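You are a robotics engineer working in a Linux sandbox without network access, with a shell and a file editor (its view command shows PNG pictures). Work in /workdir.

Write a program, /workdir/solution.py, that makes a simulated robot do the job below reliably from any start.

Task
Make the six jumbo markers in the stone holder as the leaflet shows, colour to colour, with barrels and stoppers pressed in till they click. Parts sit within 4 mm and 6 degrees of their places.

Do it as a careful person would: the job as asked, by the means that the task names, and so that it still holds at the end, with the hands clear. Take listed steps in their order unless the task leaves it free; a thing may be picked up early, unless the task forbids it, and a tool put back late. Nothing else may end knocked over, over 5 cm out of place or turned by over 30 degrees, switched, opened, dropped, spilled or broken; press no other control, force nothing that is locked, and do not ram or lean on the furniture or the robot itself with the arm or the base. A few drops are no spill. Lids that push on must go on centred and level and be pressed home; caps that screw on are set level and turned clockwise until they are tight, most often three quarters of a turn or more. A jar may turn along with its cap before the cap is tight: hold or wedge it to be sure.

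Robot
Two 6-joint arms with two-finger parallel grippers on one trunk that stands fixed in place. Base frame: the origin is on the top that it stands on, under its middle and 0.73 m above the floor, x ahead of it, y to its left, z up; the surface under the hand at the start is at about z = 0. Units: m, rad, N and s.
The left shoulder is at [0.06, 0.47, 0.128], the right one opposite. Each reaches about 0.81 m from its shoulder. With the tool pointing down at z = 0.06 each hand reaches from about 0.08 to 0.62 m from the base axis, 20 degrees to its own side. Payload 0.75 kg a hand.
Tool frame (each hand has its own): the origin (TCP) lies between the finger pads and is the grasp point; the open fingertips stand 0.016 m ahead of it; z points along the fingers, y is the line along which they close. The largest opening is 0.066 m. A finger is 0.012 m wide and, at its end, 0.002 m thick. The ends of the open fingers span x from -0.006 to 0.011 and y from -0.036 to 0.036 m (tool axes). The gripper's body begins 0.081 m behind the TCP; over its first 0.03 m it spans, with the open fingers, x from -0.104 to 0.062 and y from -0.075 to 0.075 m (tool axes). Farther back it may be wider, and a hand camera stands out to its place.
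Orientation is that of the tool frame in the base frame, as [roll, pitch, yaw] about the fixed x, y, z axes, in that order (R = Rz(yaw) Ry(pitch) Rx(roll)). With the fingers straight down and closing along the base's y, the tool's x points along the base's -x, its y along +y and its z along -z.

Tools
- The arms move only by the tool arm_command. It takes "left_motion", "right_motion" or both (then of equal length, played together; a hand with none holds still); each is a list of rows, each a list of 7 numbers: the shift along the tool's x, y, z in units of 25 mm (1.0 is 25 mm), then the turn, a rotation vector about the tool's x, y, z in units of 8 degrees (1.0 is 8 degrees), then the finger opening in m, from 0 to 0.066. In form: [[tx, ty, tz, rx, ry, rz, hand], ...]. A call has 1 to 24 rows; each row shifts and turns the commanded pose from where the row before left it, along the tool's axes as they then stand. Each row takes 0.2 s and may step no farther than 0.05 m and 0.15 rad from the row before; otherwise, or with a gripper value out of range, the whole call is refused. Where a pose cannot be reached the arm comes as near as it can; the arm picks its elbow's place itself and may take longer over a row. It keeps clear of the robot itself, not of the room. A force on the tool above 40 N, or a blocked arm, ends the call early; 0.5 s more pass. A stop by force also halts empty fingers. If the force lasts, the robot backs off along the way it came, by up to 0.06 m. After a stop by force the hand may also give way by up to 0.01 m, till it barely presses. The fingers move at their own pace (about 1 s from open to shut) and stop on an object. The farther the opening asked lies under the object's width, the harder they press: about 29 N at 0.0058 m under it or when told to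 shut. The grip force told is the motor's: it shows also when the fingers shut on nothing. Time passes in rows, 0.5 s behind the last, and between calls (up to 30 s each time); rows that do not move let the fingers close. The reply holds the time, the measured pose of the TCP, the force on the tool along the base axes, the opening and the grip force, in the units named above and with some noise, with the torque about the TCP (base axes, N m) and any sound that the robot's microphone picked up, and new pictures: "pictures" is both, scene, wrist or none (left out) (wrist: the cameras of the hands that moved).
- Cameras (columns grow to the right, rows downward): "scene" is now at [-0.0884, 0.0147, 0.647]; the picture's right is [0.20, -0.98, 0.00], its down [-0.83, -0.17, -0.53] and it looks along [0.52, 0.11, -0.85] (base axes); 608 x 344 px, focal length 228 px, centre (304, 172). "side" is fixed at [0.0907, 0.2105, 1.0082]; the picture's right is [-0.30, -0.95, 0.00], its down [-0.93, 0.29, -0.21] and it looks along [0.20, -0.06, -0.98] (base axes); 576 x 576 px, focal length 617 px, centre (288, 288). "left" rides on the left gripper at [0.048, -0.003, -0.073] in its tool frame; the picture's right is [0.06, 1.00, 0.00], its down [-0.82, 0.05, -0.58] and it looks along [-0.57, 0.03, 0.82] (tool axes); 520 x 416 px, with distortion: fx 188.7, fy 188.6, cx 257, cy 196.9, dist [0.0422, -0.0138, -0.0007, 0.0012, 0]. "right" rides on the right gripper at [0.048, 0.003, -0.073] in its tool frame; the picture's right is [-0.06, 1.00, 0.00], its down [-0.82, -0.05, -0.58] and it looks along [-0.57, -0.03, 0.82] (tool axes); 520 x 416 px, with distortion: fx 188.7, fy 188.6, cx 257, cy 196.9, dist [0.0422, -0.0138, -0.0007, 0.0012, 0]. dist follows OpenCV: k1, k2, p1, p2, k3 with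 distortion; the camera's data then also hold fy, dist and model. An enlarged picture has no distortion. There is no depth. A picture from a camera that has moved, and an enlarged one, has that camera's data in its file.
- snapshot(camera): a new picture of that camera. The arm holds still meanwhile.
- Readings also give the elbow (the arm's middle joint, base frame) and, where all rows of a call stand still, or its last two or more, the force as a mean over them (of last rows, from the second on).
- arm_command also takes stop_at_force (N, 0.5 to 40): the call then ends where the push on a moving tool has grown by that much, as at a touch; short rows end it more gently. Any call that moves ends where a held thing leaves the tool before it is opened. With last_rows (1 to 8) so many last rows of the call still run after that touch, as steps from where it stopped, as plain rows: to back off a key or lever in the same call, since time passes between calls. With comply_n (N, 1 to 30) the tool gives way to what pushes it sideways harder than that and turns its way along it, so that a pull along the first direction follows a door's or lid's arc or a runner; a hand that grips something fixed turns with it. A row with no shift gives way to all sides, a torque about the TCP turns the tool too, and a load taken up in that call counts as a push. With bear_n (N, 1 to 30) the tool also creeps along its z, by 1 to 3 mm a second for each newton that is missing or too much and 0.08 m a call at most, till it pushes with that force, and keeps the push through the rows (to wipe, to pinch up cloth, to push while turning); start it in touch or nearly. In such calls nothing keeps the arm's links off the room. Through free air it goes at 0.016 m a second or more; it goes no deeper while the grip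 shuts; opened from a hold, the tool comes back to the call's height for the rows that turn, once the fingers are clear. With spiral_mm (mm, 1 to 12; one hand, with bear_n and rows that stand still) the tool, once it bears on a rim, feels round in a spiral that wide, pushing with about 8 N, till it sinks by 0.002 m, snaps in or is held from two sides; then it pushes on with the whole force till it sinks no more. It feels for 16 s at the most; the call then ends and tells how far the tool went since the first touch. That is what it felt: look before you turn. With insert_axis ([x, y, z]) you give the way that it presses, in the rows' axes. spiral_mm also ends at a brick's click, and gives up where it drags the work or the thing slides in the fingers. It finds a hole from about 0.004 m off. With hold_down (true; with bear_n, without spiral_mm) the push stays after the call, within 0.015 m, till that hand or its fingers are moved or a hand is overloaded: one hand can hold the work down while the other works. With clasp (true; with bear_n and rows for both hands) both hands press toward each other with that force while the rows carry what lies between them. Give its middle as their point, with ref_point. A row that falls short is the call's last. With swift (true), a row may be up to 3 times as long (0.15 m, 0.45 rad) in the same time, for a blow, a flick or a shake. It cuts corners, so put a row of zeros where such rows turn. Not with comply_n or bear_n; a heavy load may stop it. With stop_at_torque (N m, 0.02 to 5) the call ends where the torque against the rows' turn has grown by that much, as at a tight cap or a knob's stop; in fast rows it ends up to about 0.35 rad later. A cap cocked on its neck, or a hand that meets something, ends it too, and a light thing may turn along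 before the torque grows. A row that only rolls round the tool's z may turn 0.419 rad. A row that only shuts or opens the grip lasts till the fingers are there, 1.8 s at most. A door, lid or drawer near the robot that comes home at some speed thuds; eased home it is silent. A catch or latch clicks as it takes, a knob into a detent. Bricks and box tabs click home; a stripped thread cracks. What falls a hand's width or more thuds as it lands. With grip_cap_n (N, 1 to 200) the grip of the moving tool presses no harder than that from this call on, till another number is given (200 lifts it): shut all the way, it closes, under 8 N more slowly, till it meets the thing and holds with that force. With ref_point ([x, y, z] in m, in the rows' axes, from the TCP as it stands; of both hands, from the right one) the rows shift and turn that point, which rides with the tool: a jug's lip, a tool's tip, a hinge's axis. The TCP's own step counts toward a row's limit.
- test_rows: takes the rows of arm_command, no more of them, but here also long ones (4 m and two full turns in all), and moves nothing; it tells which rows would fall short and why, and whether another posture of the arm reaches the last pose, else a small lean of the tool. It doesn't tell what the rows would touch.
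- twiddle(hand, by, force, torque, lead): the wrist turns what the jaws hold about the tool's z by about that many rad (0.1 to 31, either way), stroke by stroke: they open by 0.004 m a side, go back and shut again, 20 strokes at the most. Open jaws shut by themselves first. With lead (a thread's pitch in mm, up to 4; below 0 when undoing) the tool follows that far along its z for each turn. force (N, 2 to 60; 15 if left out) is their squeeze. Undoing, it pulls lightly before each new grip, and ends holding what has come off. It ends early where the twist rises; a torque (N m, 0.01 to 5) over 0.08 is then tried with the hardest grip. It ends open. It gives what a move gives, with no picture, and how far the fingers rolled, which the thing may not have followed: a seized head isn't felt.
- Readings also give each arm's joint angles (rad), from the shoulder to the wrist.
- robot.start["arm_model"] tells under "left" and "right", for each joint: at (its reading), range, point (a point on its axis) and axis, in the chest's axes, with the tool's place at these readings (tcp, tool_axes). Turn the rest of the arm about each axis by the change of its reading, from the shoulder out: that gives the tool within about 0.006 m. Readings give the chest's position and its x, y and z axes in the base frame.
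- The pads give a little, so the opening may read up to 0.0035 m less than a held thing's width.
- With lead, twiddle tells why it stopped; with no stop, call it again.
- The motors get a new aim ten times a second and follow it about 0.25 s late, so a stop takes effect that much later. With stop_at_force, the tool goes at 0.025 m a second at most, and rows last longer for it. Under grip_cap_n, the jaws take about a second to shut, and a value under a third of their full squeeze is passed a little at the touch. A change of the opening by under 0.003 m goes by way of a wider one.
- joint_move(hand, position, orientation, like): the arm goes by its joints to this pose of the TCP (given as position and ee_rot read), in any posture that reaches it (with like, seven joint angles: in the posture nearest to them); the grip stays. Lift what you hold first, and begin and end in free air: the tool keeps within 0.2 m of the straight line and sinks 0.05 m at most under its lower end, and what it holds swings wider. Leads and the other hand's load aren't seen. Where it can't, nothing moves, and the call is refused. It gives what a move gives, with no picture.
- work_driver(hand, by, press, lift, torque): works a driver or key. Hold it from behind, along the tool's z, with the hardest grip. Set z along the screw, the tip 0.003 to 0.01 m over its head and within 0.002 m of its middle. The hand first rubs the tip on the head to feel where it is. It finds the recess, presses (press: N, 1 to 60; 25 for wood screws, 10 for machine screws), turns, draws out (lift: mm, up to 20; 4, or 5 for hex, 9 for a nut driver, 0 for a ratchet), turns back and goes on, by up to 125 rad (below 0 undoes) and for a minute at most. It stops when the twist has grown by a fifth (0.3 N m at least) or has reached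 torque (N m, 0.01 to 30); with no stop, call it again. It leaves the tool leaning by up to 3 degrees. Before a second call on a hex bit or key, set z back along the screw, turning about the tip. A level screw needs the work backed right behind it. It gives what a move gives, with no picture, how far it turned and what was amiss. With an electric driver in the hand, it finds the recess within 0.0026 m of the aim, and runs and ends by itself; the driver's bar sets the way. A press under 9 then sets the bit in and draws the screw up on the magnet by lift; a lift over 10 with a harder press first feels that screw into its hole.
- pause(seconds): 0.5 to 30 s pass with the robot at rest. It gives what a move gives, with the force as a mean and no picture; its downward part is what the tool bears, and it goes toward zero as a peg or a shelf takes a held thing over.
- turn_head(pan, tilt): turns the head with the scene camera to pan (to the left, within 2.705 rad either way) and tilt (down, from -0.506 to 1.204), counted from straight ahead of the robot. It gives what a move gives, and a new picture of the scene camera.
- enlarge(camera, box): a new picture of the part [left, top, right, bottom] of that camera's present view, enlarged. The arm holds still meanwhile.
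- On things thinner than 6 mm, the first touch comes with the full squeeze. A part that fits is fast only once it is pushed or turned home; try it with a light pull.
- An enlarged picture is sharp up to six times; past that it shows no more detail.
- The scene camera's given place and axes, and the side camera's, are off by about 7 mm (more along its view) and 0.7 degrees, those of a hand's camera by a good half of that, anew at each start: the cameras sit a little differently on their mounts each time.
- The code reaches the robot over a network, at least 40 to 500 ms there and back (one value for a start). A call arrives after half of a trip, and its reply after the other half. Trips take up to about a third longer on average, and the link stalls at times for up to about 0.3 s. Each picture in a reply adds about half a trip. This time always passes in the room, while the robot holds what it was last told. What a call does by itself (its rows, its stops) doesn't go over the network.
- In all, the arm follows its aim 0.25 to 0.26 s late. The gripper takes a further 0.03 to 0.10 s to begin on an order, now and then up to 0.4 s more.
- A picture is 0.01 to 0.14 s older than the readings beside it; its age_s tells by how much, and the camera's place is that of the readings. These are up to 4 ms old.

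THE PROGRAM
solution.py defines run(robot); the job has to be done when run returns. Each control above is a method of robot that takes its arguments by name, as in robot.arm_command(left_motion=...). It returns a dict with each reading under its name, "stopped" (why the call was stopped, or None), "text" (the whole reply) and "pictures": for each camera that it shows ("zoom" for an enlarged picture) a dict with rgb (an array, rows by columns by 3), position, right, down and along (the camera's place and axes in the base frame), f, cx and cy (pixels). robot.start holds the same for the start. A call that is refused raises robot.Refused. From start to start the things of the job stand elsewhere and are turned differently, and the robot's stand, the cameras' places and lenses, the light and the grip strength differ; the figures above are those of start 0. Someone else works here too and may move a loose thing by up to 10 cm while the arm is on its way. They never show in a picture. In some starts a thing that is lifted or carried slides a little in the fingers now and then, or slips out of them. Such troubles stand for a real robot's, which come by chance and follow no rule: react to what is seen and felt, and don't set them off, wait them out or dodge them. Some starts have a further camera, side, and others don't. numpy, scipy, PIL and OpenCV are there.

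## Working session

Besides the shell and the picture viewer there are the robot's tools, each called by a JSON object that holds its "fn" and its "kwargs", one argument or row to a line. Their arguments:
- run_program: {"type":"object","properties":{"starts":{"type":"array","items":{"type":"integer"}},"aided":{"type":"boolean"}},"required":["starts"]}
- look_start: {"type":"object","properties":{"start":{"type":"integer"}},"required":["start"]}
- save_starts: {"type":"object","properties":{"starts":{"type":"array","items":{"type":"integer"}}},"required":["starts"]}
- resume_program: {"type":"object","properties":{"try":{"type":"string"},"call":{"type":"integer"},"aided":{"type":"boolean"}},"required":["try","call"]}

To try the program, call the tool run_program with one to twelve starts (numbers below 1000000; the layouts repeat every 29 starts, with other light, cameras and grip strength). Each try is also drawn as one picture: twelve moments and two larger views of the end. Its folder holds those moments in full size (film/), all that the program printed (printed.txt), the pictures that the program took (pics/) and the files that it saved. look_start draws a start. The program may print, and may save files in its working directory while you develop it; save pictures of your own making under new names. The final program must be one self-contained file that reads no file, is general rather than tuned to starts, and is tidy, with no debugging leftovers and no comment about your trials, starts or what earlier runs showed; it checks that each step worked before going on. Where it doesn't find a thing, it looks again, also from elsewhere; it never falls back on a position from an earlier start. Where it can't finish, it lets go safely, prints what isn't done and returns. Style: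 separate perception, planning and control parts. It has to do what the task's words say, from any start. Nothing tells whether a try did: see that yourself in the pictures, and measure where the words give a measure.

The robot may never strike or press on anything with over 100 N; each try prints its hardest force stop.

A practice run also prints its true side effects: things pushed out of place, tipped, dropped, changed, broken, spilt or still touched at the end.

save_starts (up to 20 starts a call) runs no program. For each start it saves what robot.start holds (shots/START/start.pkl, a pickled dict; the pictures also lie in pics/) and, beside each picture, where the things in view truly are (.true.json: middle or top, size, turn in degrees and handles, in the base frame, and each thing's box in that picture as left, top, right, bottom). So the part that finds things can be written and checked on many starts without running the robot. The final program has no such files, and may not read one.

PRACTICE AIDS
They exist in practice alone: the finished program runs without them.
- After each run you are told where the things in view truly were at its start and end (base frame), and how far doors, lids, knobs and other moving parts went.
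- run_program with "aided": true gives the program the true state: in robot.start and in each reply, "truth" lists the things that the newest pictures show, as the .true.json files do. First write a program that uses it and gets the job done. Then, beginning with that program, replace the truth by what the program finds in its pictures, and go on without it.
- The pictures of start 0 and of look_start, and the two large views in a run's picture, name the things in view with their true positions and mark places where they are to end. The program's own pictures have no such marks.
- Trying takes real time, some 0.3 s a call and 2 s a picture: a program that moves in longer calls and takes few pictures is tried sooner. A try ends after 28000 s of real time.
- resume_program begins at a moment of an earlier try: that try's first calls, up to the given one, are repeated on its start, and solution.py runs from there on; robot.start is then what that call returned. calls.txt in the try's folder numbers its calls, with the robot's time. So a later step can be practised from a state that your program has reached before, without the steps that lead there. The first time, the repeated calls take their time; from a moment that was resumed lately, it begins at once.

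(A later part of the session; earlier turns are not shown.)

```bash
cd /workdir; cat src/a_geom.py src/b_model.py src/c_vision.py
```

```text
"""Make six jumbo markers in the stone holder: all barrels, then the ink cores, then the stoppers.

Perception finds the things with the head's camera and measures them closely with the hands' cameras.
Planning chooses the arm, the grasp and the way. Control moves the arms and checks each step.
"""
from contextlib import suppress
from dataclasses import dataclass

import cv2
import numpy as np
from scipy.optimize import linear_sum_assignment
from scipy.spatial.transform import Rotation

# ======================================================================================
# Geometry
# ======================================================================================

UP = np.array([0.0, 0.0, 1.0])
LEVEL = np.array([1.0, 1.0, 0.0])
norm = np.linalg.norm


def unit(v):
    return v / np.maximum(norm(v, axis=-1, keepdims=True), 1e-12)


def turn(rotvec):
    """The rotation matrix of a rotation vector, or of each of many."""
    return Rotation.from_rotvec(rotvec).as_matrix()


def rotvec_of(matrix):
    return Rotation.from_matrix(matrix).as_rotvec()


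def angle_between(a, b):
    return np.arctan2(norm(np.cross(a, b)), a @ b)


def turn_onto(a, b):
    """The smallest rotation that takes direction a to direction b."""
    return turn(unit(np.cross(a, b)) * angle_between(a, b))


def attitude(axis):
    """A rotation with this z axis and a level y axis."""
    heading, tilt = np.arctan2(axis[1], axis[0]), np.arctan2(norm(axis[:2]), axis[2])
    return Rotation.from_euler("ZY", [heading, tilt]).as_matrix()


def lattice(*spans_and_steps):
    """Grid points about the origin, with a (span, step) for each dimension."""
    axes = [np.arange(-round(span / step), round(span / step) + 1) * step for span, step in spans_and_steps]
    return np.stack(np.meshgrid(*axes, indexing="ij"), -1).reshape(-1, len(axes))


class Pose:
    """A rigid transform, or a stack of them: position p and rotation R."""

    def __init__(self, p=(0.0, 0.0, 0.0), R=None):
        self.p = np.array(p, float)
        self.R = np.eye(3) if R is None else np.array(R, float)

    def __matmul__(self, other):
        return Pose(self(other.p), self.R @ other.R)

    def __call__(self, points):
        return np.einsum("...ij,...j->...i", self.R, points) + self.p

    def __getitem__(self, which):
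        return Pose(self.p[which], self.R[which])

    def inverse(self):
        back = Pose(R=self.R.swapaxes(-1, -2))
        return Pose(-back(self.p), back.R)

    def shifted(self, shift):
        p = self.p + shift
        return Pose(p, np.broadcast_to(self.R, p.shape + (3,)))

    def turned(self, R, about):
        return Pose(about + R @ (self.p - about), R @ self.R)

    @property
    def axis(self):
        return self.R[..., 2]

    @property
    def yaw(self):
        return np.arctan2(self.R[1, 0], self.R[0, 0])


def on_table(x, y, yaw=0.0):
    return Pose((x, y, 0.0), turn(UP * yaw))


# ======================================================================================
# The things of the job
# ======================================================================================

COLOURS = ("red", "orange", "yellow", "green", "blue", "purple")
DARK, PALE = 6, 7  # kinds of outline beside the six paints: darker inside, greyer inside
OWN = -1           # stands for the paint of the part itself

MIDDLE = np.array([0.25, 0.0, 0.0])        # of the table between the arms
TIP = 0.016                                # how far the fingertips stand ahead of the grip's origin
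PINCH = np.array([0.0, 0.0, TIP - 0.004])  # where the pads meet a part's axis, in the grip's frame


class Trouble(Exception):
    """A step did not go as planned."""


@dataclass(frozen=True)
class Piece:
    """A convex solid of revolution: (radius, height) corners from the top down."""
    corners: tuple
    look: int = OWN
    ends: tuple = (True, True)  # whether its top and bottom rims show as outlines


@dataclass(frozen=True)
class Shape:
    """A part's form and how it is handled. Heights are counted from its top."""
    name: str
    length: float
    radius: float
    pieces: tuple
    bore: float = 0.0
    pinches: tuple = (0.0,)  # how far under its top the fingers may take it, the best first
    entry: float = 0.0       # how deep its tip is led into the part below
    clicks: bool = False

    @property
    def tip(self):
        return -self.length * UP


CAP = Shape("cap", 0.012, 0.0119, (Piece(((0.0119, 0.0), (0.0119, -0.012))),), bore=0.0069)
BARREL = Shape("barrel", 0.130, 0.0095, (
    Piece(((0.0095, 0.0), (0.0095, -0.100))),
    Piece(((0.0065, -0.100), (0.0065, -0.114), (0.004, -0.1215)), PALE, (False, False))),
    bore=0.0069, pinches=(0.016, 0.055, 0.08), entry=0.030, clicks=True)
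CORE = Shape("ink core", 0.085, 0.006, (
    Piece(((0.0045, 0.0), (0.0059, -0.0016), (0.0059, -0.022))),
    Piece(((0.0061, -0.022), (0.0061, -0.063)), PALE, (False, True)),
    Piece(((0.0059, -0.063), (0.0059, -0.0834), (0.0045, -0.085)))),
    pinches=(0.016, 0.034), entry=0.036)
STOPPER = Shape("stopper", 0.021, 0.0095, (
    Piece(((0.008, 0.0), (0.0095, -0.0015), (0.0095, -0.012))),
    Piece(((0.0064, -0.012), (0.0064, -0.0196), (0.0053, -0.021)), OWN, (False, True))),
    pinches=(0.005,), entry=0.009, clicks=True)

GOES_INTO = {BARREL: CAP, CORE: BARREL, STOPPER: BARREL}
FITTED_TOP = {CAP: 0.041, BARREL: 0.141, CORE: 0.130, STOPPER: 0.153}
RACKED_TOP = {BARREL: 0.136, CORE: 0.089}
FOOT = 0.015  # a part leans about a point so deep in its hole


@dataclass(eq=False)
class Block:
    """The holder or a rack: a box on the table with a grid of holes in its top."""
    name: str
    size: tuple
    holes: np.ndarray
    hole_radius: float
    rim: float   # the height at which its parts come out of their holes
    play: float  # how far they tend to lean
    pose: Pose = None

    def hole(self, index, height=None):
        return self.pose(np.r_[self.holes[index], self.size[2] if height is None else height])

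    def covers(self, points, margin=0.0):
        return (abs(self.pose.inverse()(points)[..., :2]) < np.array(self.size[:2]) / 2 + margin).all(-1)

    def leaning(self, points):
        """How points on its parts move when each of them leans, about x and then about y."""
        levers = points[:, None] - self.pose(np.c_[self.holes, np.full(len(self.holes), self.rim - FOOT)])
        levers *= ((norm(levers * LEVEL, axis=2) < 0.016) & (levers[..., 2] > FOOT + 0.0005))[..., None]
        return self.play * np.hstack([np.cross(axis, levers) for axis in np.eye(3)[:2]]).swapaxes(1, 2)


@dataclass(eq=False)
class Part:
    """A cap, barrel, core or stopper. Its pose is that of its top, with z up along it."""
    shape: Shape
    colour: int
    block: Block = None   # the block that it stands in; without one, local is in the world's frame
    hole: int = None
    local: Pose = None    # None while it is held, is inside its barrel or has not been found
    fitted: bool = False
    not_at: tuple = ()    # spots where it was thought to be and could not be had
    last_seen: tuple = tuple(MIDDLE)

    @property
    def name(self):
        return f"{COLOURS[self.colour]} {self.shape.name}"

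    @property
    def pose(self):
        return self.block.pose @ self.local if self.block else self.local

    @property
    def upright(self):
        return abs(self.pose.axis[2]) > 0.9

    def put(self, pose, block=None, hole=None):
        self.block, self.hole = block, hole
        self.local = block.pose.inverse() @ pose if block else pose

    def lose(self, spot):
        self.put(None)
        self.fitted, self.last_seen = False, spot

    def doubt_place(self):
        middle = self.pose(self.shape.tip / 2)
        self.not_at += (middle,)
        self.lose(middle)

    def stand_in(self, block, hole, top):
        self.block, self.hole, self.local = block, hole, Pose(np.r_[block.holes[hole], top])


@dataclass
class Seat:
    """A place to set a part: its pose when the fingers let go, and how deep it is then in a hole."""
    pose: Pose
    depth: float = 0.0
    block: Block = None
    hole: int = None
    host: Part = None     # the cap or barrel that it goes into


def grid(columns, rows, pitch):
    return np.array([((i - (columns - 1) / 2) * pitch, (j - (rows - 1) / 2) * pitch)
                     for j in range(rows) for i in range(columns)])


def resting(shape, spot, axis):
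    """The pose of a part that stands or lies with its middle over this spot of a level surface."""
    height = shape.length / 2 if abs(axis[2]) > 0.5 else shape.radius
    return Pose(spot + height * UP + shape.length / 2 * axis, attitude(axis))


def level_directions(count):
    angles = np.arange(count) * 2 * np.pi / count
    return np.c_[np.cos(angles), np.sin(angles), np.zeros(count)]


class World:
    """What is known of where everything is, in the frame in which the head's camera sees it."""

    def __init__(self):
        self.holder = Block("holder", (0.27, 0.08, 0.029), grid(6, 1, 0.042), 0.0, FITTED_TOP[CAP], 0.015)
        self.racks = {CORE: Block("core rack", (0.150, 0.196, 0.026), grid(3, 4, 0.048), 0.0074, 0.026, 0.015),
                      BARREL: Block("barrel rack", (0.150, 0.100, 0.036), grid(3, 2, 0.048), 0.0074, 0.036, 0.006)}
        self.parts = {(shape, colour): Part(shape, colour, fitted=shape is CAP)
                      for shape in (CAP, BARREL, CORE, STOPPER) for colour in range(6)}
        self.leaflet = None                 # the two ends of its foot
        self.bare_spots = np.zeros((0, 3))  # where the table shows with nothing on it

    def blocks(self):
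        return [block for block in (self.holder, *self.racks.values()) if block.pose]

    def located(self):
        return [part for part in self.parts.values() if part.local]

    def block_beside(self, spot, within=0.06):
        return min((block for block in self.blocks() if block.covers(spot, within)),
                   key=lambda block: norm(spot - block.pose.p), default=None)

    def with_parts(self, block):
        return [block] + [part for part in self.located() if part.block is block]

    def free_holes(self, block):
        taken = {part.hole for part in self.located() if part.block is block}
        return [i for i in range(len(block.holes)) if i not in taken]

    def behind_leaflet(self, points):
        if self.leaflet is None:
            return np.zeros(points.shape[:-1], bool)
        left, right = self.leaflet
        along = (points - right) @ (left - right) / norm(left - right) ** 2
        return (abs(along - 0.5) < 0.53) & ((points - right) @ unit(np.cross(left - right, UP)) > 0.02)

    def host(self, part):
        return self.parts[GOES_INTO[part.shape], part.colour]

    def is_due(self, part):
        """Whether a part has yet to be fitted and all before it in its marker has been."""
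        before = self.parts[CORE, part.colour] if part.shape is STOPPER else self.host(part)
        return before.fitted and not part.fitted

    def in_seat(self, part):
        """Whether a part stands with its tip in its own cap or barrel."""
        tip = part.pose(part.shape.tip) - self.host(part).pose.p
        return part.upright and norm(tip * LEVEL) < 0.007 and -part.shape.entry - 0.005 < tip[2] < 0.002

    def final_seat(self, part):
        host, shape = self.host(part), part.shape
        return Seat(host.pose.shifted((shape.length - shape.entry) * host.pose.axis),
                    shape.entry, self.holder, part.colour, host)

    def rack_seats(self, part):
        rack = self.racks.get(part.shape)
        if not rack or not rack.pose:
            return []
        top = RACKED_TOP[part.shape] + 0.003
        return [Seat(Pose(rack.hole(i, top)), rack.size[2] + part.shape.length - top, rack, i)
                for i in self.free_holes(rack)]


# ======================================================================================
# Perception: fitting outlines to pictures
# ======================================================================================

# Colours as shares of red, green and blue. Shade and sheen move a paint along the line to the table's wood.
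WOOD = np.array([0.43, 0.34, 0.23], np.float32)
PAINTS = np.array([(0.76, 0.14, 0.10), (0.66, 0.29, 0.05), (0.53, 0.44, 0.03),
                   (0.19, 0.59, 0.22), (0.14, 0.26, 0.60), (0.37, 0.16, 0.47)], np.float32)
HUES = unit(PAINTS - WOOD)
NARROW = np.array([2.0, 2.0, 2.0, 0.7, 1.5, 1.0], np.float32)     # how much a step aside of that line counts
FAINTEST = np.array([0.13, 0.13, 0.11, 0.10, 0.22, 0.11], np.float32)  # the least tint of a painted pixel
EDGE_NOISE = 0.5  # pixels
EDGE_VOTES = 80   # neighbouring edge points err alike, so an outline counts as so many of them at most


def soft(x, width):
    return np.clip(x / width + 0.5, 0.0, 1.0)


def shares(rgb):
    return (rgb + 0.01 * WOOD) / (rgb.sum(-1, keepdims=True) + 0.01)


def tint(rgb, paint):
    """How far a colour lies from the wood's toward a paint's."""
    away = shares(rgb) - WOOD
    along = (away * HUES[paint]).sum(-1)
    return np.maximum(along - NARROW[paint] * np.sqrt(np.maximum((away ** 2).sum(-1) - along ** 2, 0.0)), -0.03)


def white_balanced(rgb):
    """The picture with the table's wood brought to its usual colour."""
    colours = shares(rgb[::6, ::6].reshape(-1, 3))
    wooden = colours[(norm(colours - WOOD, axis=1) < 0.085) & (rgb[::6, ::6].max(-1).ravel() > 0.25)]
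    return rgb * np.clip(WOOD / np.median(np.vstack([wooden, WOOD]), axis=0), 0.88, 1.12)


class View:
    """An undistorted picture, its camera as stated, and where it shows each paint and where it is dark."""

    def __init__(self, picture):
        self.rgb = white_balanced(picture["rgb"].astype(np.float32) / 255)
        self.height, self.width = self.rgb.shape[:2]
        self.f = picture["f"]
        self.centre = np.array([picture["cx"], picture["cy"]]) - 0.5
        axes = np.column_stack([picture["right"], picture["down"], picture["along"]])
        self.stated = Pose(picture["position"], Rotation.from_matrix(axes).as_matrix())
        self.smooth = cv2.GaussianBlur(self.rgb, (0, 0), 0.7)
        _, self.saturation, self.value = cv2.split(cv2.cvtColor(self.smooth, cv2.COLOR_RGB2HSV))
        layers = [soft(tint(self.smooth, paint) - FAINTEST[paint], 0.06) * soft(self.value - 0.055, 0.03)
                  for paint in range(6)]
        layers.append(soft(0.55 - self.value / np.median(self.value), 0.2))
        self.paints = np.array([cv2.blur(layer.astype(np.float32), (3, 3)) for layer in layers])
        self.masked = np.zeros(self.rgb.shape[:2], np.uint8)  # pixels that the fingers cover

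    def pixels(self, camera, points):
        local = (points - camera.p) @ camera.R
        return local[..., :2] / np.maximum(local[..., 2:], 1e-3) * self.f + self.centre

    def inside(self, pixels, margin=3):
        return ((pixels > margin) & (pixels < np.array([self.width, self.height]) - 1 - margin)).all(-1)

    def lookup(self, image, pixels, layer=None):
< truncated lines 377-419 >
...a + steps * (b - a), np.tile(unit(b - a), (count, 1)), np.tile(outward, (count, 1))


def part_strokes(part, pose, eye, f):
    """The silhouette of a part seen from eye, and the rim of its bore."""
    axis, toward = pose.axis, eye - pose.p
    eye_height = toward @ axis
    eye_radius = max(norm(toward - eye_height * axis), 1e-6)
    e1 = unit(toward - eye_height * axis)
    e2 = np.cross(axis, e1)
    density = min(f / norm(toward) / 3.0, 900.0)
    strokes = []
    pieces = part.shape.pieces
    if part.shape is STOPPER and axis[2] > 0.9 and eye_height > 0 and norm(toward) < 0.35:
        # From close by, a standing stopper's plug is lost in its shade, and from steeply above, its side in sheen.
        pieces = [Piece(pieces[0].corners[:2 if eye_radius < 0.55 * eye_height else None])]
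    for piece in pieces:
        kind = part.colour if piece.look == OWN else piece.look
        corners = piece.corners
        limits = [np.pi if eye_height > corners[0][1] else 0.0]  # each face shows up to this angle
        for (r0, z0), (r1, z1) in zip(corners, corners[1:]):
            slope = (r1 - r0) / (z0 - z1)
            limit = np.arccos(np.clip((r0 - slope * (eye_height - z0)) / eye_radius, -1, 1))
            limits.append(limit)
            if 0.2 < limit < np.pi - 0.2:
                seen = (z0 - z1) * eye_radius / norm(toward - axis * (z0 + z1) / 2)
                for side in (1, -1):
                    radial = np.cos(limit) * e1 + side * np.sin(limit) * e2
                    strokes.append((*segment(pose.p + r0 * radial + z0 * axis, pose.p + r1 * radial + z1 * axis,
                                             radial, int(min(seen * density, 45))), kind))
        limits.append(np.pi if eye_height < corners[-1][1] else 0.0)
        for i, (radius, height) in enumerate(corners):
            if (i == 0 and not piece.ends[0]) or (i == len(corners) - 1 and not piece.ends[1]):
                continue
            count = int(round(abs(limits[i] - limits[i + 1]) * max(radius * density, 3.0)))
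            for side in (1, -1):
                strokes.append((*arc(pose.p + height * axis, e1, side * e2, radius,
                                     limits[i], limits[i + 1], count), kind))
    if part.shape.bore and eye_height > 0.25 * eye_radius:
        count = max(12, int(2 * np.pi * part.shape.bore * density))
        strokes.append((*arc(pose.p, e1, e2, part.shape.bore, 0, 2 * np.pi, count), DARK))
    return strokes


def block_strokes(block, free_holes, eye):
    """The far edges of the grey holder, or a wooden rack's empty holes and the top edges of its shaded sides."""
    pose, wooden = block.pose, block.hole_radius > 0
    strokes = [(*arc(block.hole(i), pose.R[:, 0], pose.R[:, 1], block.hole_radius, 0, 2 * np.pi, 16), DARK)
               for i in free_holes if wooden]
    corners = pose(np.array([(-1, -1, 2), (1, -1, 2), (1, 1, 2), (-1, 1, 2)]) * block.size / 2)
    for a, b in zip(corners, np.roll(corners, -1, 0)):
        outward = unit(np.cross(b - a, UP))
        if wooden and (eye - a) @ outward > 0.35 * (eye - a)[2]:
            strokes.append((*segment(a, b, -outward, int(norm(b - a) / 0.006)), DARK))
        elif not wooden and (eye - a) @ outward < 0:
            strokes.append((*segment(a, b, outward, int(norm(b - a) / 0.005)), PALE))
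    return strokes


def finger_strokes(opening):
    """The edges of both fingertips in the grip's frame."""
    strokes = []
    for side in (-1, 1):
        near, far, back, outer, outer_back = (
            np.array([x, side * (opening / 2 + y), TIP + z]) for x, y, z in (
                (0.0048, 0.0, 0.0), (-0.0048, 0.0, 0.0), (-0.0130, 0.0022, -0.02),
                (0.0048, 0.0015, 0.0), (0.0085, 0.0108, -0.02)))
        inward = np.array([0.0, -side, 0.0])
        strokes += [(*segment(near, far, inward, 12), DARK), (*segment(far, back, inward, 20), DARK),
                    (*segment(outer, outer_back, UP - inward, 24), DARK)]
    return strokes


def mask_fingers(view, mount, opening):
    """Mark the pixels that the fingers cover; mount is the camera's pose in the grip's frame."""
    for side in (-1, 1):
        corners = np.array([(x, side * (opening / 2 + y), TIP + z) for x, y, z in (
            (0.006, -0.001, 0.001), (-0.006, -0.001, 0.001), (0.006, 0.003, 0.001), (-0.03, 0.003, -0.06),
            (0.017, 0.032, -0.055), (0.017, 0.09, -0.055), (-0.03, 0.09, -0.06))])
        cv2.fillConvexPoly(view.masked, cv2.convexHull(view.pixels(mount, corners).astype(np.int32)), 1)


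def hidden(points, eye, solids, blocks=(), swell=0.0):
    """Which points lie behind or within the blocks or the (shape, pose) solids, swollen by so much."""
    covered = np.zeros(len(points), bool)
    for shape, pose in solids:
        start = (eye - pose.p) @ pose.R
        rays = (points - eye) @ pose.R
        for piece in shape.pieces:
            radius = max(r for r, _ in piece.corners) - 0.0004 + swell
            top, bottom = piece.corners[0][1] - 0.0015 + swell, piece.corners[-1][1] + 0.001 - swell
            a = np.maximum((rays[:, :2] ** 2).sum(1), 1e-12)
            b = rays[:, :2] @ start[:2]
            root = np.sqrt(np.maximum(b * b - a * (start[:2] @ start[:2] - radius ** 2), 0.0))
            levels = (np.array([[top], [bottom]]) - start[2]) / (rays[:, 2] + 1e-12)
            enter = np.maximum((-b - root) / a, levels.min(0))
            leave = np.minimum((-b + root) / a, levels.max(0))
            covered |= (enter < leave) & (enter < 1.0) & (leave > 0.0)
    for block in blocks:
        half = np.array(block.size) / 2
        start = (eye - block.pose.p) @ block.pose.R - UP * half[2]
        rays = (points - eye) @ block.pose.R + 1e-12
        faces = np.array([(half - 0.0005 - start) / rays, (0.0005 - half - start) / rays])
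        enter, leave = faces.min(0).max(1), faces.max(0).min(1)
        covered |= (enter < leave) & (enter < 1.0) & (leave > 0.0)
    return covered


def sample(image, pixels):
    pixels = pixels.astype(np.float32)
    return cv2.remap(image, pixels[..., 0], pixels[..., 1], cv2.INTER_LINEAR, borderMode=cv2.BORDER_REPLICATE)


def find_edges(view, camera, outline, reach):
    """Search across each outline point for its edge: the pixel found, the normal and whether it was found."""
    expected = view.pixels(camera, outline.points)
    along = view.pixels(camera, outline.points + 1e-4 * outline.tangents) - expected
    normals = np.c_[-along[:, 1], along[:, 0]] / (norm(along, axis=1, keepdims=True) + 1e-12)
    outward = view.pixels(camera, outline.points + 1e-4 * outline.outward) - expected
    normals *= np.where((normals * outward).sum(1, keepdims=True) < 0, -1.0, 1.0)
    offsets = np.arange(-reach - 5, reach + 5.01, 0.5)
    rungs = expected[:, None] + offsets[None, :, None] * normals[:, None]
    colours, smooth = sample(view.rgb, rungs), sample(view.smooth, rungs)
    _, saturation, value = cv2.split(cv2.cvtColor(smooth, cv2.COLOR_RGB2HSV))
    kinds = outline.kinds[:, None]
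    painted = tint(smooth, np.minimum(kinds, 5)) * soft(value - 0.045, 0.03)
    likeness = np.select([kinds == DARK, kinds == PALE], [-np.log(value + 0.05) / 0.35, -saturation / 0.35], painted / 0.08)

    middle = np.arange(10, len(offsets) - 10)
    before, after = colours[:, middle - 2], colours[:, middle + 2]
    contrast = norm(after - before, axis=2) / (norm(after + before, axis=2) / 2 + 0.08)
    fitting = np.maximum(likeness[:, middle - 5], likeness[:, middle - 10]) - likeness[:, middle + 5]
    score = np.minimum(fitting, 1) * (fitting > 0.4) * contrast * np.exp(-0.5 * (offsets[middle] / reach) ** 2)
    best = middle[score.argmax(1)]

    rows, window = np.arange(len(best))[:, None], best[:, None] + np.arange(-4, 5)
    profile = colours[rows, window]
    slopes = np.einsum("ijk,ik->ij", np.diff(profile, axis=1), profile[:, -1] - profile[:, 0])
    slopes = np.maximum(slopes - 0.15 * slopes.max(1, keepdims=True), 0)
    shift = offsets[best] + slopes @ (np.arange(-4, 4) + 0.5) * 0.5 / (slopes.sum(1) + 1e-9)
    found = expected + shift[:, None] * normals
    return found, normals, (score.max(1) > 0.04) & view.inside(found)


@dataclass
class Fit:
    """A camera pose that lays an outline on a picture's edges."""
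    camera: Pose
    outline: Outline
    matched: np.ndarray      # per outline point: its edge was found where the pose puts it

    def count(self):
        return int(self.matched.sum())

    def share(self):
        return self.count() / max(len(self.outline), 1)

    def merit(self):
        """The share, made less where it rests on few points."""
        return self.count() / (len(self.outline) + 6)

    def worth(self):
        """The points that match, less most of those that do not."""
        return self.count() - 0.7 * (len(self.outline) - self.count())


def rigid(points):
    return np.zeros((len(points), 3, 0))


def fit_camera(view, camera, outline_from, slack, reaches, pivot=None, prior=None, play=rigid):
    """Move the camera until outline_from(camera) lies on the picture's edges, sought within each reach in turn.

    slack is how far (m, then rad about the pivot) the result is expected to lie from the prior pose.
    play(points) gives further ways in which the points may have moved, each by as much as is to be expected.
    """
    prior = prior or camera
    pivot = camera.p if pivot is None else pivot
    played = np.zeros(play(np.zeros((1, 3))).shape[2])
    stiffness = np.r_[1.0 / np.repeat(slack, 6 // len(slack)) ** 2, np.ones(len(played))]
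    for reach in reaches:
        outline = outline_from(camera)
        if len(outline) < 8:
            return Fit(camera, outline, np.zeros(len(outline), bool))
        ways = play(outline.points)
        outline.points = outline.points + ways @ played
        found, normals, valid = find_edges(view, camera, outline, reach)
        for _ in range(4):
            misses = ((found - view.pixels(camera, outline.points)) * normals).sum(1)
            local = (outline.points - camera.p) @ camera.R
            gradient = np.c_[normals, -(normals * local[:, :2]).sum(1) / local[:, 2]] * view.f / local[:, 2:]
            gradient = gradient @ camera.R.T
            jacobian = np.c_[-gradient, np.cross(gradient, outline.points - pivot), np.einsum("ij,ijk->ik", gradient, ways)]
            weights = valid / (1 + (misses / (0.3 * reach)) ** 2) * min(1.0, EDGE_VOTES / len(outline)) / EDGE_NOISE ** 2
            back = prior @ camera.inverse()
            pull = np.r_[back(pivot) - pivot, rotvec_of(back.R), -played]
            normal = jacobian.T @ (jacobian * weights[:, None]) + np.diag(stiffness)
            step = np.linalg.solve(normal, jacobian.T @ (weights * misses) + stiffness * pull)
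            camera = camera.turned(turn(step[3:6]), pivot).shifted(step[:3])
            outline.points, played = outline.points + ways @ step[6:], played + step[6:]
    return Fit(camera, outline, valid & (np.abs(misses) < 1.0))


def best_shift(view, camera, outline, shifts, depth=0.003):
    """Of these shifts of an outline, the one that leaves most paint inside and least outside; and its score."""
    painted = outline.kinds < DARK
    outline = outline[painted if painted.any() else outline.kinds == DARK]
    outline = outline[::max(1, len(outline) // 100)]
    if not len(outline):
        return np.zeros(3), 0.0
    score = -0.2 * norm(shifts, axis=1)
    for sign in (1, -1):
        pixels = view.pixels(camera, (outline.points - sign * depth * outline.outward)[None] + shifts[:, None])
        score += sign * (view.lookup(view.paints, pixels, outline.kinds[None]) * view.inside(pixels)).mean(1)
    return shifts[score.argmax()], score.max()


def solids_of(parts):
    return [(part.shape, part.pose) for part in parts]


def against_own_paint(eye, outline, parts, swell=0.0):
    """Which points of an outline have one of these parts, in their own colour, right behind them."""
    beyond = eye + 3 * (outline.points + 0.001 * outline.outward - eye)
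    lost = np.zeros(len(outline), bool)
    for colour in set(outline.kinds):
        painted = outline.kinds == colour
        lost[painted] = hidden(beyond[painted], eye, solids_of(part for part in parts if part.colour == colour), swell=swell)
    return lost


def visible(view, camera, world, outline, but=None, also_hiding=()):
    """Which points of an outline the picture shows: not hidden, and not set against their own paint."""
    parts = [part for part in world.located() if part is not but]
    return (view.shows(camera, outline.points) & ~against_own_paint(camera.p, outline, parts)
            & ~hidden(outline.points, camera.p, solids_of(parts) + list(also_hiding), world.blocks()))


def world_outline(view, camera, world, things, also_hiding=()):
    """The visible outline of these parts and blocks."""
    strokes = []
    for thing in things:
        if isinstance(thing, Block):
            strokes += block_strokes(thing, world.free_holes(thing), camera.p)
        elif view.inside(view.pixels(camera, thing.pose.p), -250):
            strokes += part_strokes(thing, thing.pose, camera.p, view.f)
    outline = Outline(strokes)
    outline = outline[view.shows(camera, outline.points)]
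    return outline[visible(view, camera, world, outline, None, also_hiding)]


def part_outline(view, camera, part, pose):
    """A part's outline as far as it lies in the picture and the part itself does not hide it."""
    outline = Outline(part_strokes(part, pose, camera.p, view.f))
    return outline[view.inside(view.pixels(camera, outline.points))
                   & ~hidden(outline.points, camera.p, [(part.shape, pose)])]


def fit_mount(view, stated, opening):
    """The camera's pose in the grip's frame, from the fingertips in its picture."""
    outline = Outline(finger_strokes(opening))
    shifts = lattice((0.016, 0.001), (0.012, 0.001), (0.018, 0.002))
    light = np.log(view.value + 0.03)
    few = outline[::3]
    outside, inside = (view.lookup(light, view.pixels(stated, (few.points + d * few.outward)[None] - shifts[:, None]))
                       for d in (0.001, -0.001))
    start = stated.shifted(shifts[np.argmax(np.clip(outside - inside, -1, 0.7).sum(1))])
    return fit_camera(view, start, lambda camera: outline[view.shows(camera, outline.points)],
                      (0.02, 0.002), (6, 4, 3, 2))


def fit_part(view, camera, part, pose, slack, pivot, shown):
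    """Fit one part's pose, starting from pose, to those of its outline's points that shown(outline) lets through."""
    def outline_from(moved):
        outline = part_outline(view, moved, part, pose)
        return outline[shown(outline.moved(camera @ moved.inverse()))]

    reaches = np.clip(np.rint(np.array([0.003, 0.002, 0.001, 0.0, 0.0]) * view.f / norm(pose.p - camera.p)), 2, 10)
    fit = fit_camera(view, camera, outline_from, slack, reaches, pivot)
    moved = camera @ fit.camera.inverse() @ pose
    return Pose(moved.p, attitude(moved.axis)), fit
```

```bash
cd /workdir; sed -n 60,112p src/c_vision.py; cat src/d1_survey.py
```

```text
    def inside(self, pixels, margin=3):
        return ((pixels > margin) & (pixels < np.array([self.width, self.height]) - 1 - margin)).all(-1)

    def lookup(self, image, pixels, layer=None):
        column = np.clip(np.rint(pixels[..., 0]), 0, self.width - 1).astype(int)
        row = np.clip(np.rint(pixels[..., 1]), 0, self.height - 1).astype(int)
        return image[row, column] if layer is None else image[layer, row, column]

    def shows(self, camera, points):
        pixels = self.pixels(camera, points)
        ahead = (points - camera.p) @ camera.axis > 0.02
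        return ahead & self.inside(pixels) & (self.lookup(self.masked, pixels) == 0)


class Outline:
    """Points on expected edges, with their tangents, outward directions and kinds."""

    def __init__(self, strokes=()):
        strokes = [s for s in strokes if len(s[0])]
        self.points, self.tangents, self.outward = (
            np.vstack([s[i] for s in strokes]) if strokes else np.zeros((0, 3)) for i in range(3))
        self.kinds = np.repeat([s[3] for s in strokes], [len(s[0]) for s in strokes]).astype(int)

    def __len__(self):
        return len(self.points)

    def __getitem__(self, which):
        chosen = Outline()
        for name, values in vars(self).items():
            setattr(chosen, name, values[which])
        return chosen

    def moved(self, pose):
        moved = self[:]
        moved.points, moved.tangents, moved.outward = pose(self.points), self.tangents @ pose.R.T, self.outward @ pose.R.T
        return moved


def arc(centre, e1, e2, radius, start, end, count):
    angles = (start + (np.arange(count) + 0.5) / max(count, 1) * (end - start))[:, None]
    radial = np.cos(angles) * e1 + np.sin(angles) * e2
    return centre + radius * radial, np.cos(angles) * e2 - np.sin(angles) * e1, radial


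def segment(a, b, outward, count):
    steps = ((np.arange(count) + 0.5) / max(count, 1))[:, None]
    return a + steps * (b - a), np.tile(unit(b - a), (count, 1)), np.tile(outward, (count, 1))


def part_strokes(part, pose, eye, f):
    """The silhouette of a part seen from eye, and the rim of its bore."""
    axis, toward = pose.axis, eye - pose.p
    eye_height = toward @ axis
# ======================================================================================
# Perception: finding things anywhere in a picture
# ======================================================================================

WORK_AREA = np.array([(0.0, 0.35, 0.0), (0.0, -0.35, 0.0), (0.56, -0.42, 0.0), (0.56, 0.4, 0.0),
                      (0.45, 0.56, 0.14), (0.12, 0.56, 0.14)])
CELL = 0.0035
SIZE_TELLS = 0.2  # up to this distance, a part's size in the picture tells how far off it is
TABLE = np.stack(np.meshgrid(np.arange(-0.02, 0.66, CELL), np.arange(-0.55, 0.62, CELL), 0.0, indexing="ij"), -1)[:, :, 0]
HOLE = Shape("hole", 0.0, 0.0074, (Piece(((0.0074, 0.0), (0.0074, -0.0001)), DARK),))


def overview(robot):
    """A sharp picture of the work area, put together from four enlargements."""
    wide = View(robot.turn_head(pan=0.1, tilt=1.0)["pictures"]["scene"])
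    corners, frame = wide.pixels(wide.stated, WORK_AREA), np.array([wide.width, wide.height])
    size = frame * min(0.5, (np.ptp(corners, axis=0) / frame).max() / 2)
    origin = np.clip((corners.min(0) + corners.max(0)) / 2 - size, 0, frame - 2 * size)
    tiles = [[robot.enlarge(camera="scene", box=np.r_[origin + size * (i, j), origin + size * (i + 1, j + 1)].tolist())
              ["pictures"]["zoom"] for i in range(2)] for j in range(2)]
    return View(dict(tiles[0][0], rgb=np.vstack([np.hstack([tile["rgb"] for tile in row]) for row in tiles])))


class Survey:
    """Brings the world up to date with one picture, taken from a known camera pose."""

    def __init__(self, world, view, camera):
        self.world, self.view, self.camera = world, view, camera

    def update(self, held):
        """Find the blocks and all parts that are neither fitted nor held. What is hidden keeps its pose."""
        world = self.world
        if not self.find_holder():
            raise Trouble("the holder is not in sight")
        parts = [part for part in world.parts.values() if not part.fitted and part not in held]
        for shape, rack in world.racks.items():
            self.find_rack(rack, shape, [part for part in parts if part.shape is shape
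                                         and (part.block is rack or not part.local)])
        if world.leaflet is None:
            world.leaflet = self.find_leaflet()
        world.bare_spots = self.find_bare_spots()
        for part in parts:
            if not part.block:
                part.put(self.find_loose(part) or part.local)

    def at_height(self, point, height):
        """The point on the same line of sight at another height."""
        eye = self.camera.p
        return eye + (point - eye) * (height - eye[2]) / (point[2] - eye[2])

    def likeness(self, shape, top, spots):
        """For each paint and spot: how well a part standing there, with its top at that height, fits the picture."""
        outline = Outline(part_strokes(Part(shape, 0), Pose(), np.array([0.4, 0.0, 0.6]), 800.0))
        outline = outline[(outline.points[:, 2] > -0.05) & (outline.kinds == (DARK if shape is HOLE else 0))]
        outline = outline[::max(1, len(outline) // 16)]
        toward = unit((self.camera.p - spots) * LEVEL)
        across = np.cross(UP, toward)
        score = 0.0
        for sign in (1, -1):
            for x, y, z in outline.points - sign * 0.0025 * outline.outward:
                pixels = self.view.pixels(self.camera, spots * LEVEL + x * toward + y * across + (top + z) * UP)
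                score += sign * self.view.lookup(self.view.paints, pixels, slice(None)) * self.view.inside(pixels)
        return score / len(outline)

    # ---------------------------------------------------------------- holder and racks

    def search_block(self, block, maps):
        """The three poses in which a block's holes collect the most from these maps, one over the table for each hole."""
        best, yaws = np.full(TABLE.shape[:2], -np.inf), np.zeros(TABLE.shape[:2])
        for yaw in np.radians(np.arange(0, 360, 2.5)):
            steps = np.rint(block.holes @ turn(yaw * UP)[:2, :2].T / CELL).astype(int)
            total = sum(np.roll(layer, -step, (0, 1)) for layer, step in zip(maps, steps))
            yaws, best = np.where(total > best, yaw, yaws), np.maximum(total, best)
        if block.pose:
            best[norm(TABLE - block.pose.p, axis=-1) > 0.16] = -np.inf
        for other in self.world.blocks():
            if other is not block and other.size[1] > block.size[1]:  # a small rack's holes also match a large one's
                best[other.covers(TABLE)] = -np.inf
        poses = []
        for _ in range(3):
            cell = np.unravel_index(best.argmax(), best.shape)
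            poses.append(on_table(*TABLE[cell][:2], yaws[cell]))
            best[norm(TABLE - TABLE[cell], axis=-1) < 0.015] = -np.inf
        return poses

    def fit_block(self, block, pose):
        """Set a block down near this pose where its outline fits best; return the share of it that fits."""
        block.pose = pose
        things = self.world.with_parts(block)
        middle = pose.p + UP * np.mean([block.size[2]] + [part.local.p[2] for part in things[1:]])
        fit = fit_camera(self.view, self.camera, lambda camera: world_outline(self.view, camera, self.world, things),
                         (0.01, 0.01, 0.01, 0.01, 0.01, 0.05), (6, 4, 3, 2), middle)
        moved = self.camera @ fit.camera.inverse()
        block.pose = on_table(*self.at_height(moved(middle), middle[2])[:2], (moved @ pose).yaw)
        note("  block", block.name, block.pose.p, fit.count(), round(fit.share(), 2), len(things) - 1)  # DEV
        return fit.share() if fit.count() > 40 else 0.0

    def find_holder(self):
        holder, before = self.world.holder, self.world.holder.pose
        for colour in range(6):
            self.world.parts[CAP, colour].stand_in(holder, colour, FITTED_TOP[CAP])
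        if before and self.fit_block(holder, before) > 0.65:
            return True
        maps = self.likeness(CAP, FITTED_TOP[CAP], TABLE)[:6]
        for part in self.world.with_parts(holder)[1:]:
            if part.fitted and part.shape is not CAP:
                maps[part.colour] += self.likeness(part.shape, FITTED_TOP[part.shape], TABLE)[part.colour]
        found = self.fit_block(holder, self.search_block(holder, maps)[0]) > 0.4
        holder.pose = holder.pose if found else before
        return found

    def fill_rack(self, shape, parts, pose):
        """See which of these parts stand in which holes of their rack if it has this pose, and fit it."""
        rack = self.world.racks[shape]
        spots = pose(np.c_[rack.holes, np.zeros(len(rack.holes))]) + lattice((0.004, 0.002), (0.004, 0.002), (0, 1))[:, None]
        likeness = self.likeness(shape, RACKED_TOP[shape], spots).max(1)[[part.colour for part in parts]]
        for part in parts:
            part.put(None)
        for row, hole in zip(*linear_sum_assignment(-likeness)):
            if likeness[row, hole] > 0.4:
                parts[row].stand_in(rack, hole, RACKED_TOP[shape])
        return self.fit_block(rack, pose)

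    def find_rack(self, rack, shape, parts):
        before = rack.pose
        if before and self.fill_rack(shape, parts, before) > 0.65:
            return True
        layer = 0.7 * self.likeness(HOLE, rack.size[2], TABLE)[DARK]
        if parts:
            layer = np.maximum(layer, self.likeness(shape, RACKED_TOP[shape], TABLE)[[p.colour for p in parts]].max(0))
        pose = max(self.search_block(rack, [layer] * len(rack.holes)), key=lambda pose: self.fill_rack(shape, parts, pose))
        found = self.fill_rack(shape, parts, pose) > 0.4
        if not found:
            rack.pose = before
            for part in parts:
                part.put(None)
        return found

    # ---------------------------------------------------------------- loose parts

    def seeds(self, part, area):
        """Spots of the table or of a block's top where the part's paint shows and nothing known explains it."""
        cells = TABLE + part.shape.radius * UP
        pixels = self.view.pixels(self.camera, cells)
        paint = self.view.lookup(self.view.paints, pixels, part.colour) * self.view.shows(self.camera, cells)
        painted = paint > 0.2
        others = [(other.shape, other.pose) for other in self.world.located()
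                  if other.colour == part.colour and other is not part]
        paint[painted] *= ~hidden(cells[painted], self.camera.p, others, swell=0.004)
        blobs = cv2.blur(paint, (3, 3)) - cv2.blur(paint, (13, 13))
        blobs[~area] = 0
        for _ in range(4):
            if blobs.max() < 0.3:
                break
            point = cells.reshape(-1, 3)[blobs.argmax()]
            blobs[norm(cells - point, axis=-1) < 0.025] = 0
            yield point * LEVEL
            for block in self.world.blocks():
                for height in {block.size[2], block.rim}:
                    above = self.at_height(point, point[2] + height)
                    if block.covers(above):
                        yield above - point[2] * UP

    def guesses(self, part, spot):
        """The few ways of standing or lying near a spot that suit the part's paint best."""
        shape, scored = part.shape, []
        for axis in (*level_directions(24), *{BARREL: [-UP], CORE: [UP], STOPPER: [UP, -UP]}[shape]):
            pose = resting(shape, spot, axis)
            shifts = lattice((0.01, 0.002), (0.01, 0.002), (shape.length / 2, 0.002)) @ pose.R.T
            outline = part_outline(self.view, self.camera, part, pose)
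            shift, score = best_shift(self.view, self.camera, outline, shifts[abs(shifts[:, 2]) < 0.001], 0.0015)
            scored.append((score + abs(axis[2]), pose.shifted(shift)))
        return [pose for _, pose in sorted(scored, key=lambda entry: -entry[0])[:6]]

    def try_pose(self, part, pose):
        """Fit a loose part from this pose on: the fit's merit and the pose."""
        view, camera = self.view, self.camera
        height = pose(part.shape.tip / 2)[2]
        shifts = lattice((0.0028, 0.0007), (0.0028, 0.0007), (0.0, 1.0)) @ attitude(pose.p - camera.p).T
        pose = pose.shifted(best_shift(view, camera, part_outline(view, camera, part, pose), shifts, 0.0008)[0])
        fitted, fit = fit_part(view, camera, part, pose, (0.005, 0.005, 0.005, 0.01, 0.01, 0.2), pose(part.shape.tip / 2),
                               lambda outline: visible(view, camera, self.world, outline, part))
        seen = len(fit.outline) / max(len(part_outline(view, camera, part, fitted)), 1)
        usual_way_up = -1 if part.local and part.pose.axis[2] < -0.9 else 1  # upright, unless it was seen not to be
        usual = np.interp(usual_way_up * pose.axis[2], (-1, 0, 1), (-0.2, 0.0, 0.1))
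        middle = fitted(part.shape.tip / 2)
        note("   loose", part.name, pose.p * 1000, pose.axis, fit.count(), round(fit.share(), 2), round(seen, 2), (middle[2] - height) * 1000)  # DEV
        if norm(middle - camera.p) > SIZE_TELLS:
            fitted = fitted.shifted(self.at_height(middle, height) - middle)
        return (fit.share() * min(1.0, 0.4 + seen) + usual - 2 * abs(middle[2] - height)) * (fit.count() >= 12), fitted

    def find_loose(self, part, near=None):
        """The pose of a part that stands or lies about, or None. Unless it is sought near a spot, its doubted places count less."""
        area = ~self.world.behind_leaflet(TABLE)
        if near is not None:
            area &= norm((TABLE - near) * LEVEL, axis=-1) < 0.13
        tries = [self.try_pose(part, pose) for spot in self.seeds(part, area) for pose in self.guesses(part, spot)]
        if near is None:
            tries = [(merit - 0.2 * sum(norm(pose(part.shape.tip / 2) - spot) < 0.025 for spot in part.not_at), pose)
                     for merit, pose in tries]
        merit, pose = max(tries, key=lambda entry: entry[0], default=(0.0, None))
        note("  found", part.name, round(merit, 2), sorted([round(float(t[0]), 2) for t in tries])[::-1][:8])  # DEV
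        return pose if merit > 0.6 else None

    # ---------------------------------------------------------------- surroundings

    def find_leaflet(self):
        """The ends of the foot of the leaflet, a large white sheet that stands behind the work."""
        pixels = self.view.pixels(self.camera, TABLE)
        saturation, value = (self.view.lookup(image, pixels) for image in (self.view.saturation, self.view.value))
        shown = self.view.inside(pixels)
        white = shown & (saturation < 0.6 * np.median(saturation[shown])) & (value > 0.85 * np.median(value[shown]))
        white &= ~self.world.holder.covers(TABLE, 0.03) & (TABLE[..., 0] > 0.25) & (abs(TABLE[..., 1]) < 0.5)
        white = cv2.morphologyEx(white.astype(np.uint8), cv2.MORPH_CLOSE, np.ones((3, 3)))
        _, labels, stats, _ = cv2.connectedComponentsWithStats(cv2.morphologyEx(white, cv2.MORPH_OPEN, np.ones((5, 5))))
        if len(stats) < 2 or stats[1:, cv2.CC_STAT_AREA].max() * CELL ** 2 < 0.01:
            return None
        sheet = labels == 1 + stats[1:, cv2.CC_STAT_AREA].argmax()
        rim = cv2.convexHull(TABLE[sheet][:, :2].astype(np.float32))[:, 0].astype(float)
        sides = np.roll(rim, -1, 0) - rim
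        foot = unit(sides[np.argmax(-sides[:, 1])])
        back = np.array([-foot[1], foot[0]])
        low = rim[rim @ back < (rim @ back).min() + 0.03] @ foot
        return np.array([np.r_[(rim @ back).min() * back + end * foot, 0.0] for end in (low.min(), low.max())])

    def find_bare_spots(self):
        """Spots in front of the robot round which the picture shows nothing but the table's own colour."""
        pixels = self.view.pixels(self.camera, TABLE)
        colour = self.view.lookup(self.view.smooth, pixels)
        tint = colour / (colour.sum(-1, keepdims=True) + 1e-3)
        shown = self.view.inside(pixels)
        plain = shown & (norm(tint - np.median(tint[shown], axis=0), axis=-1) < 0.06)
        bare = cv2.erode(plain.astype(np.uint8), np.ones((21, 21)))
        return TABLE[::7, ::7][bare[::7, ::7] > 0]
```

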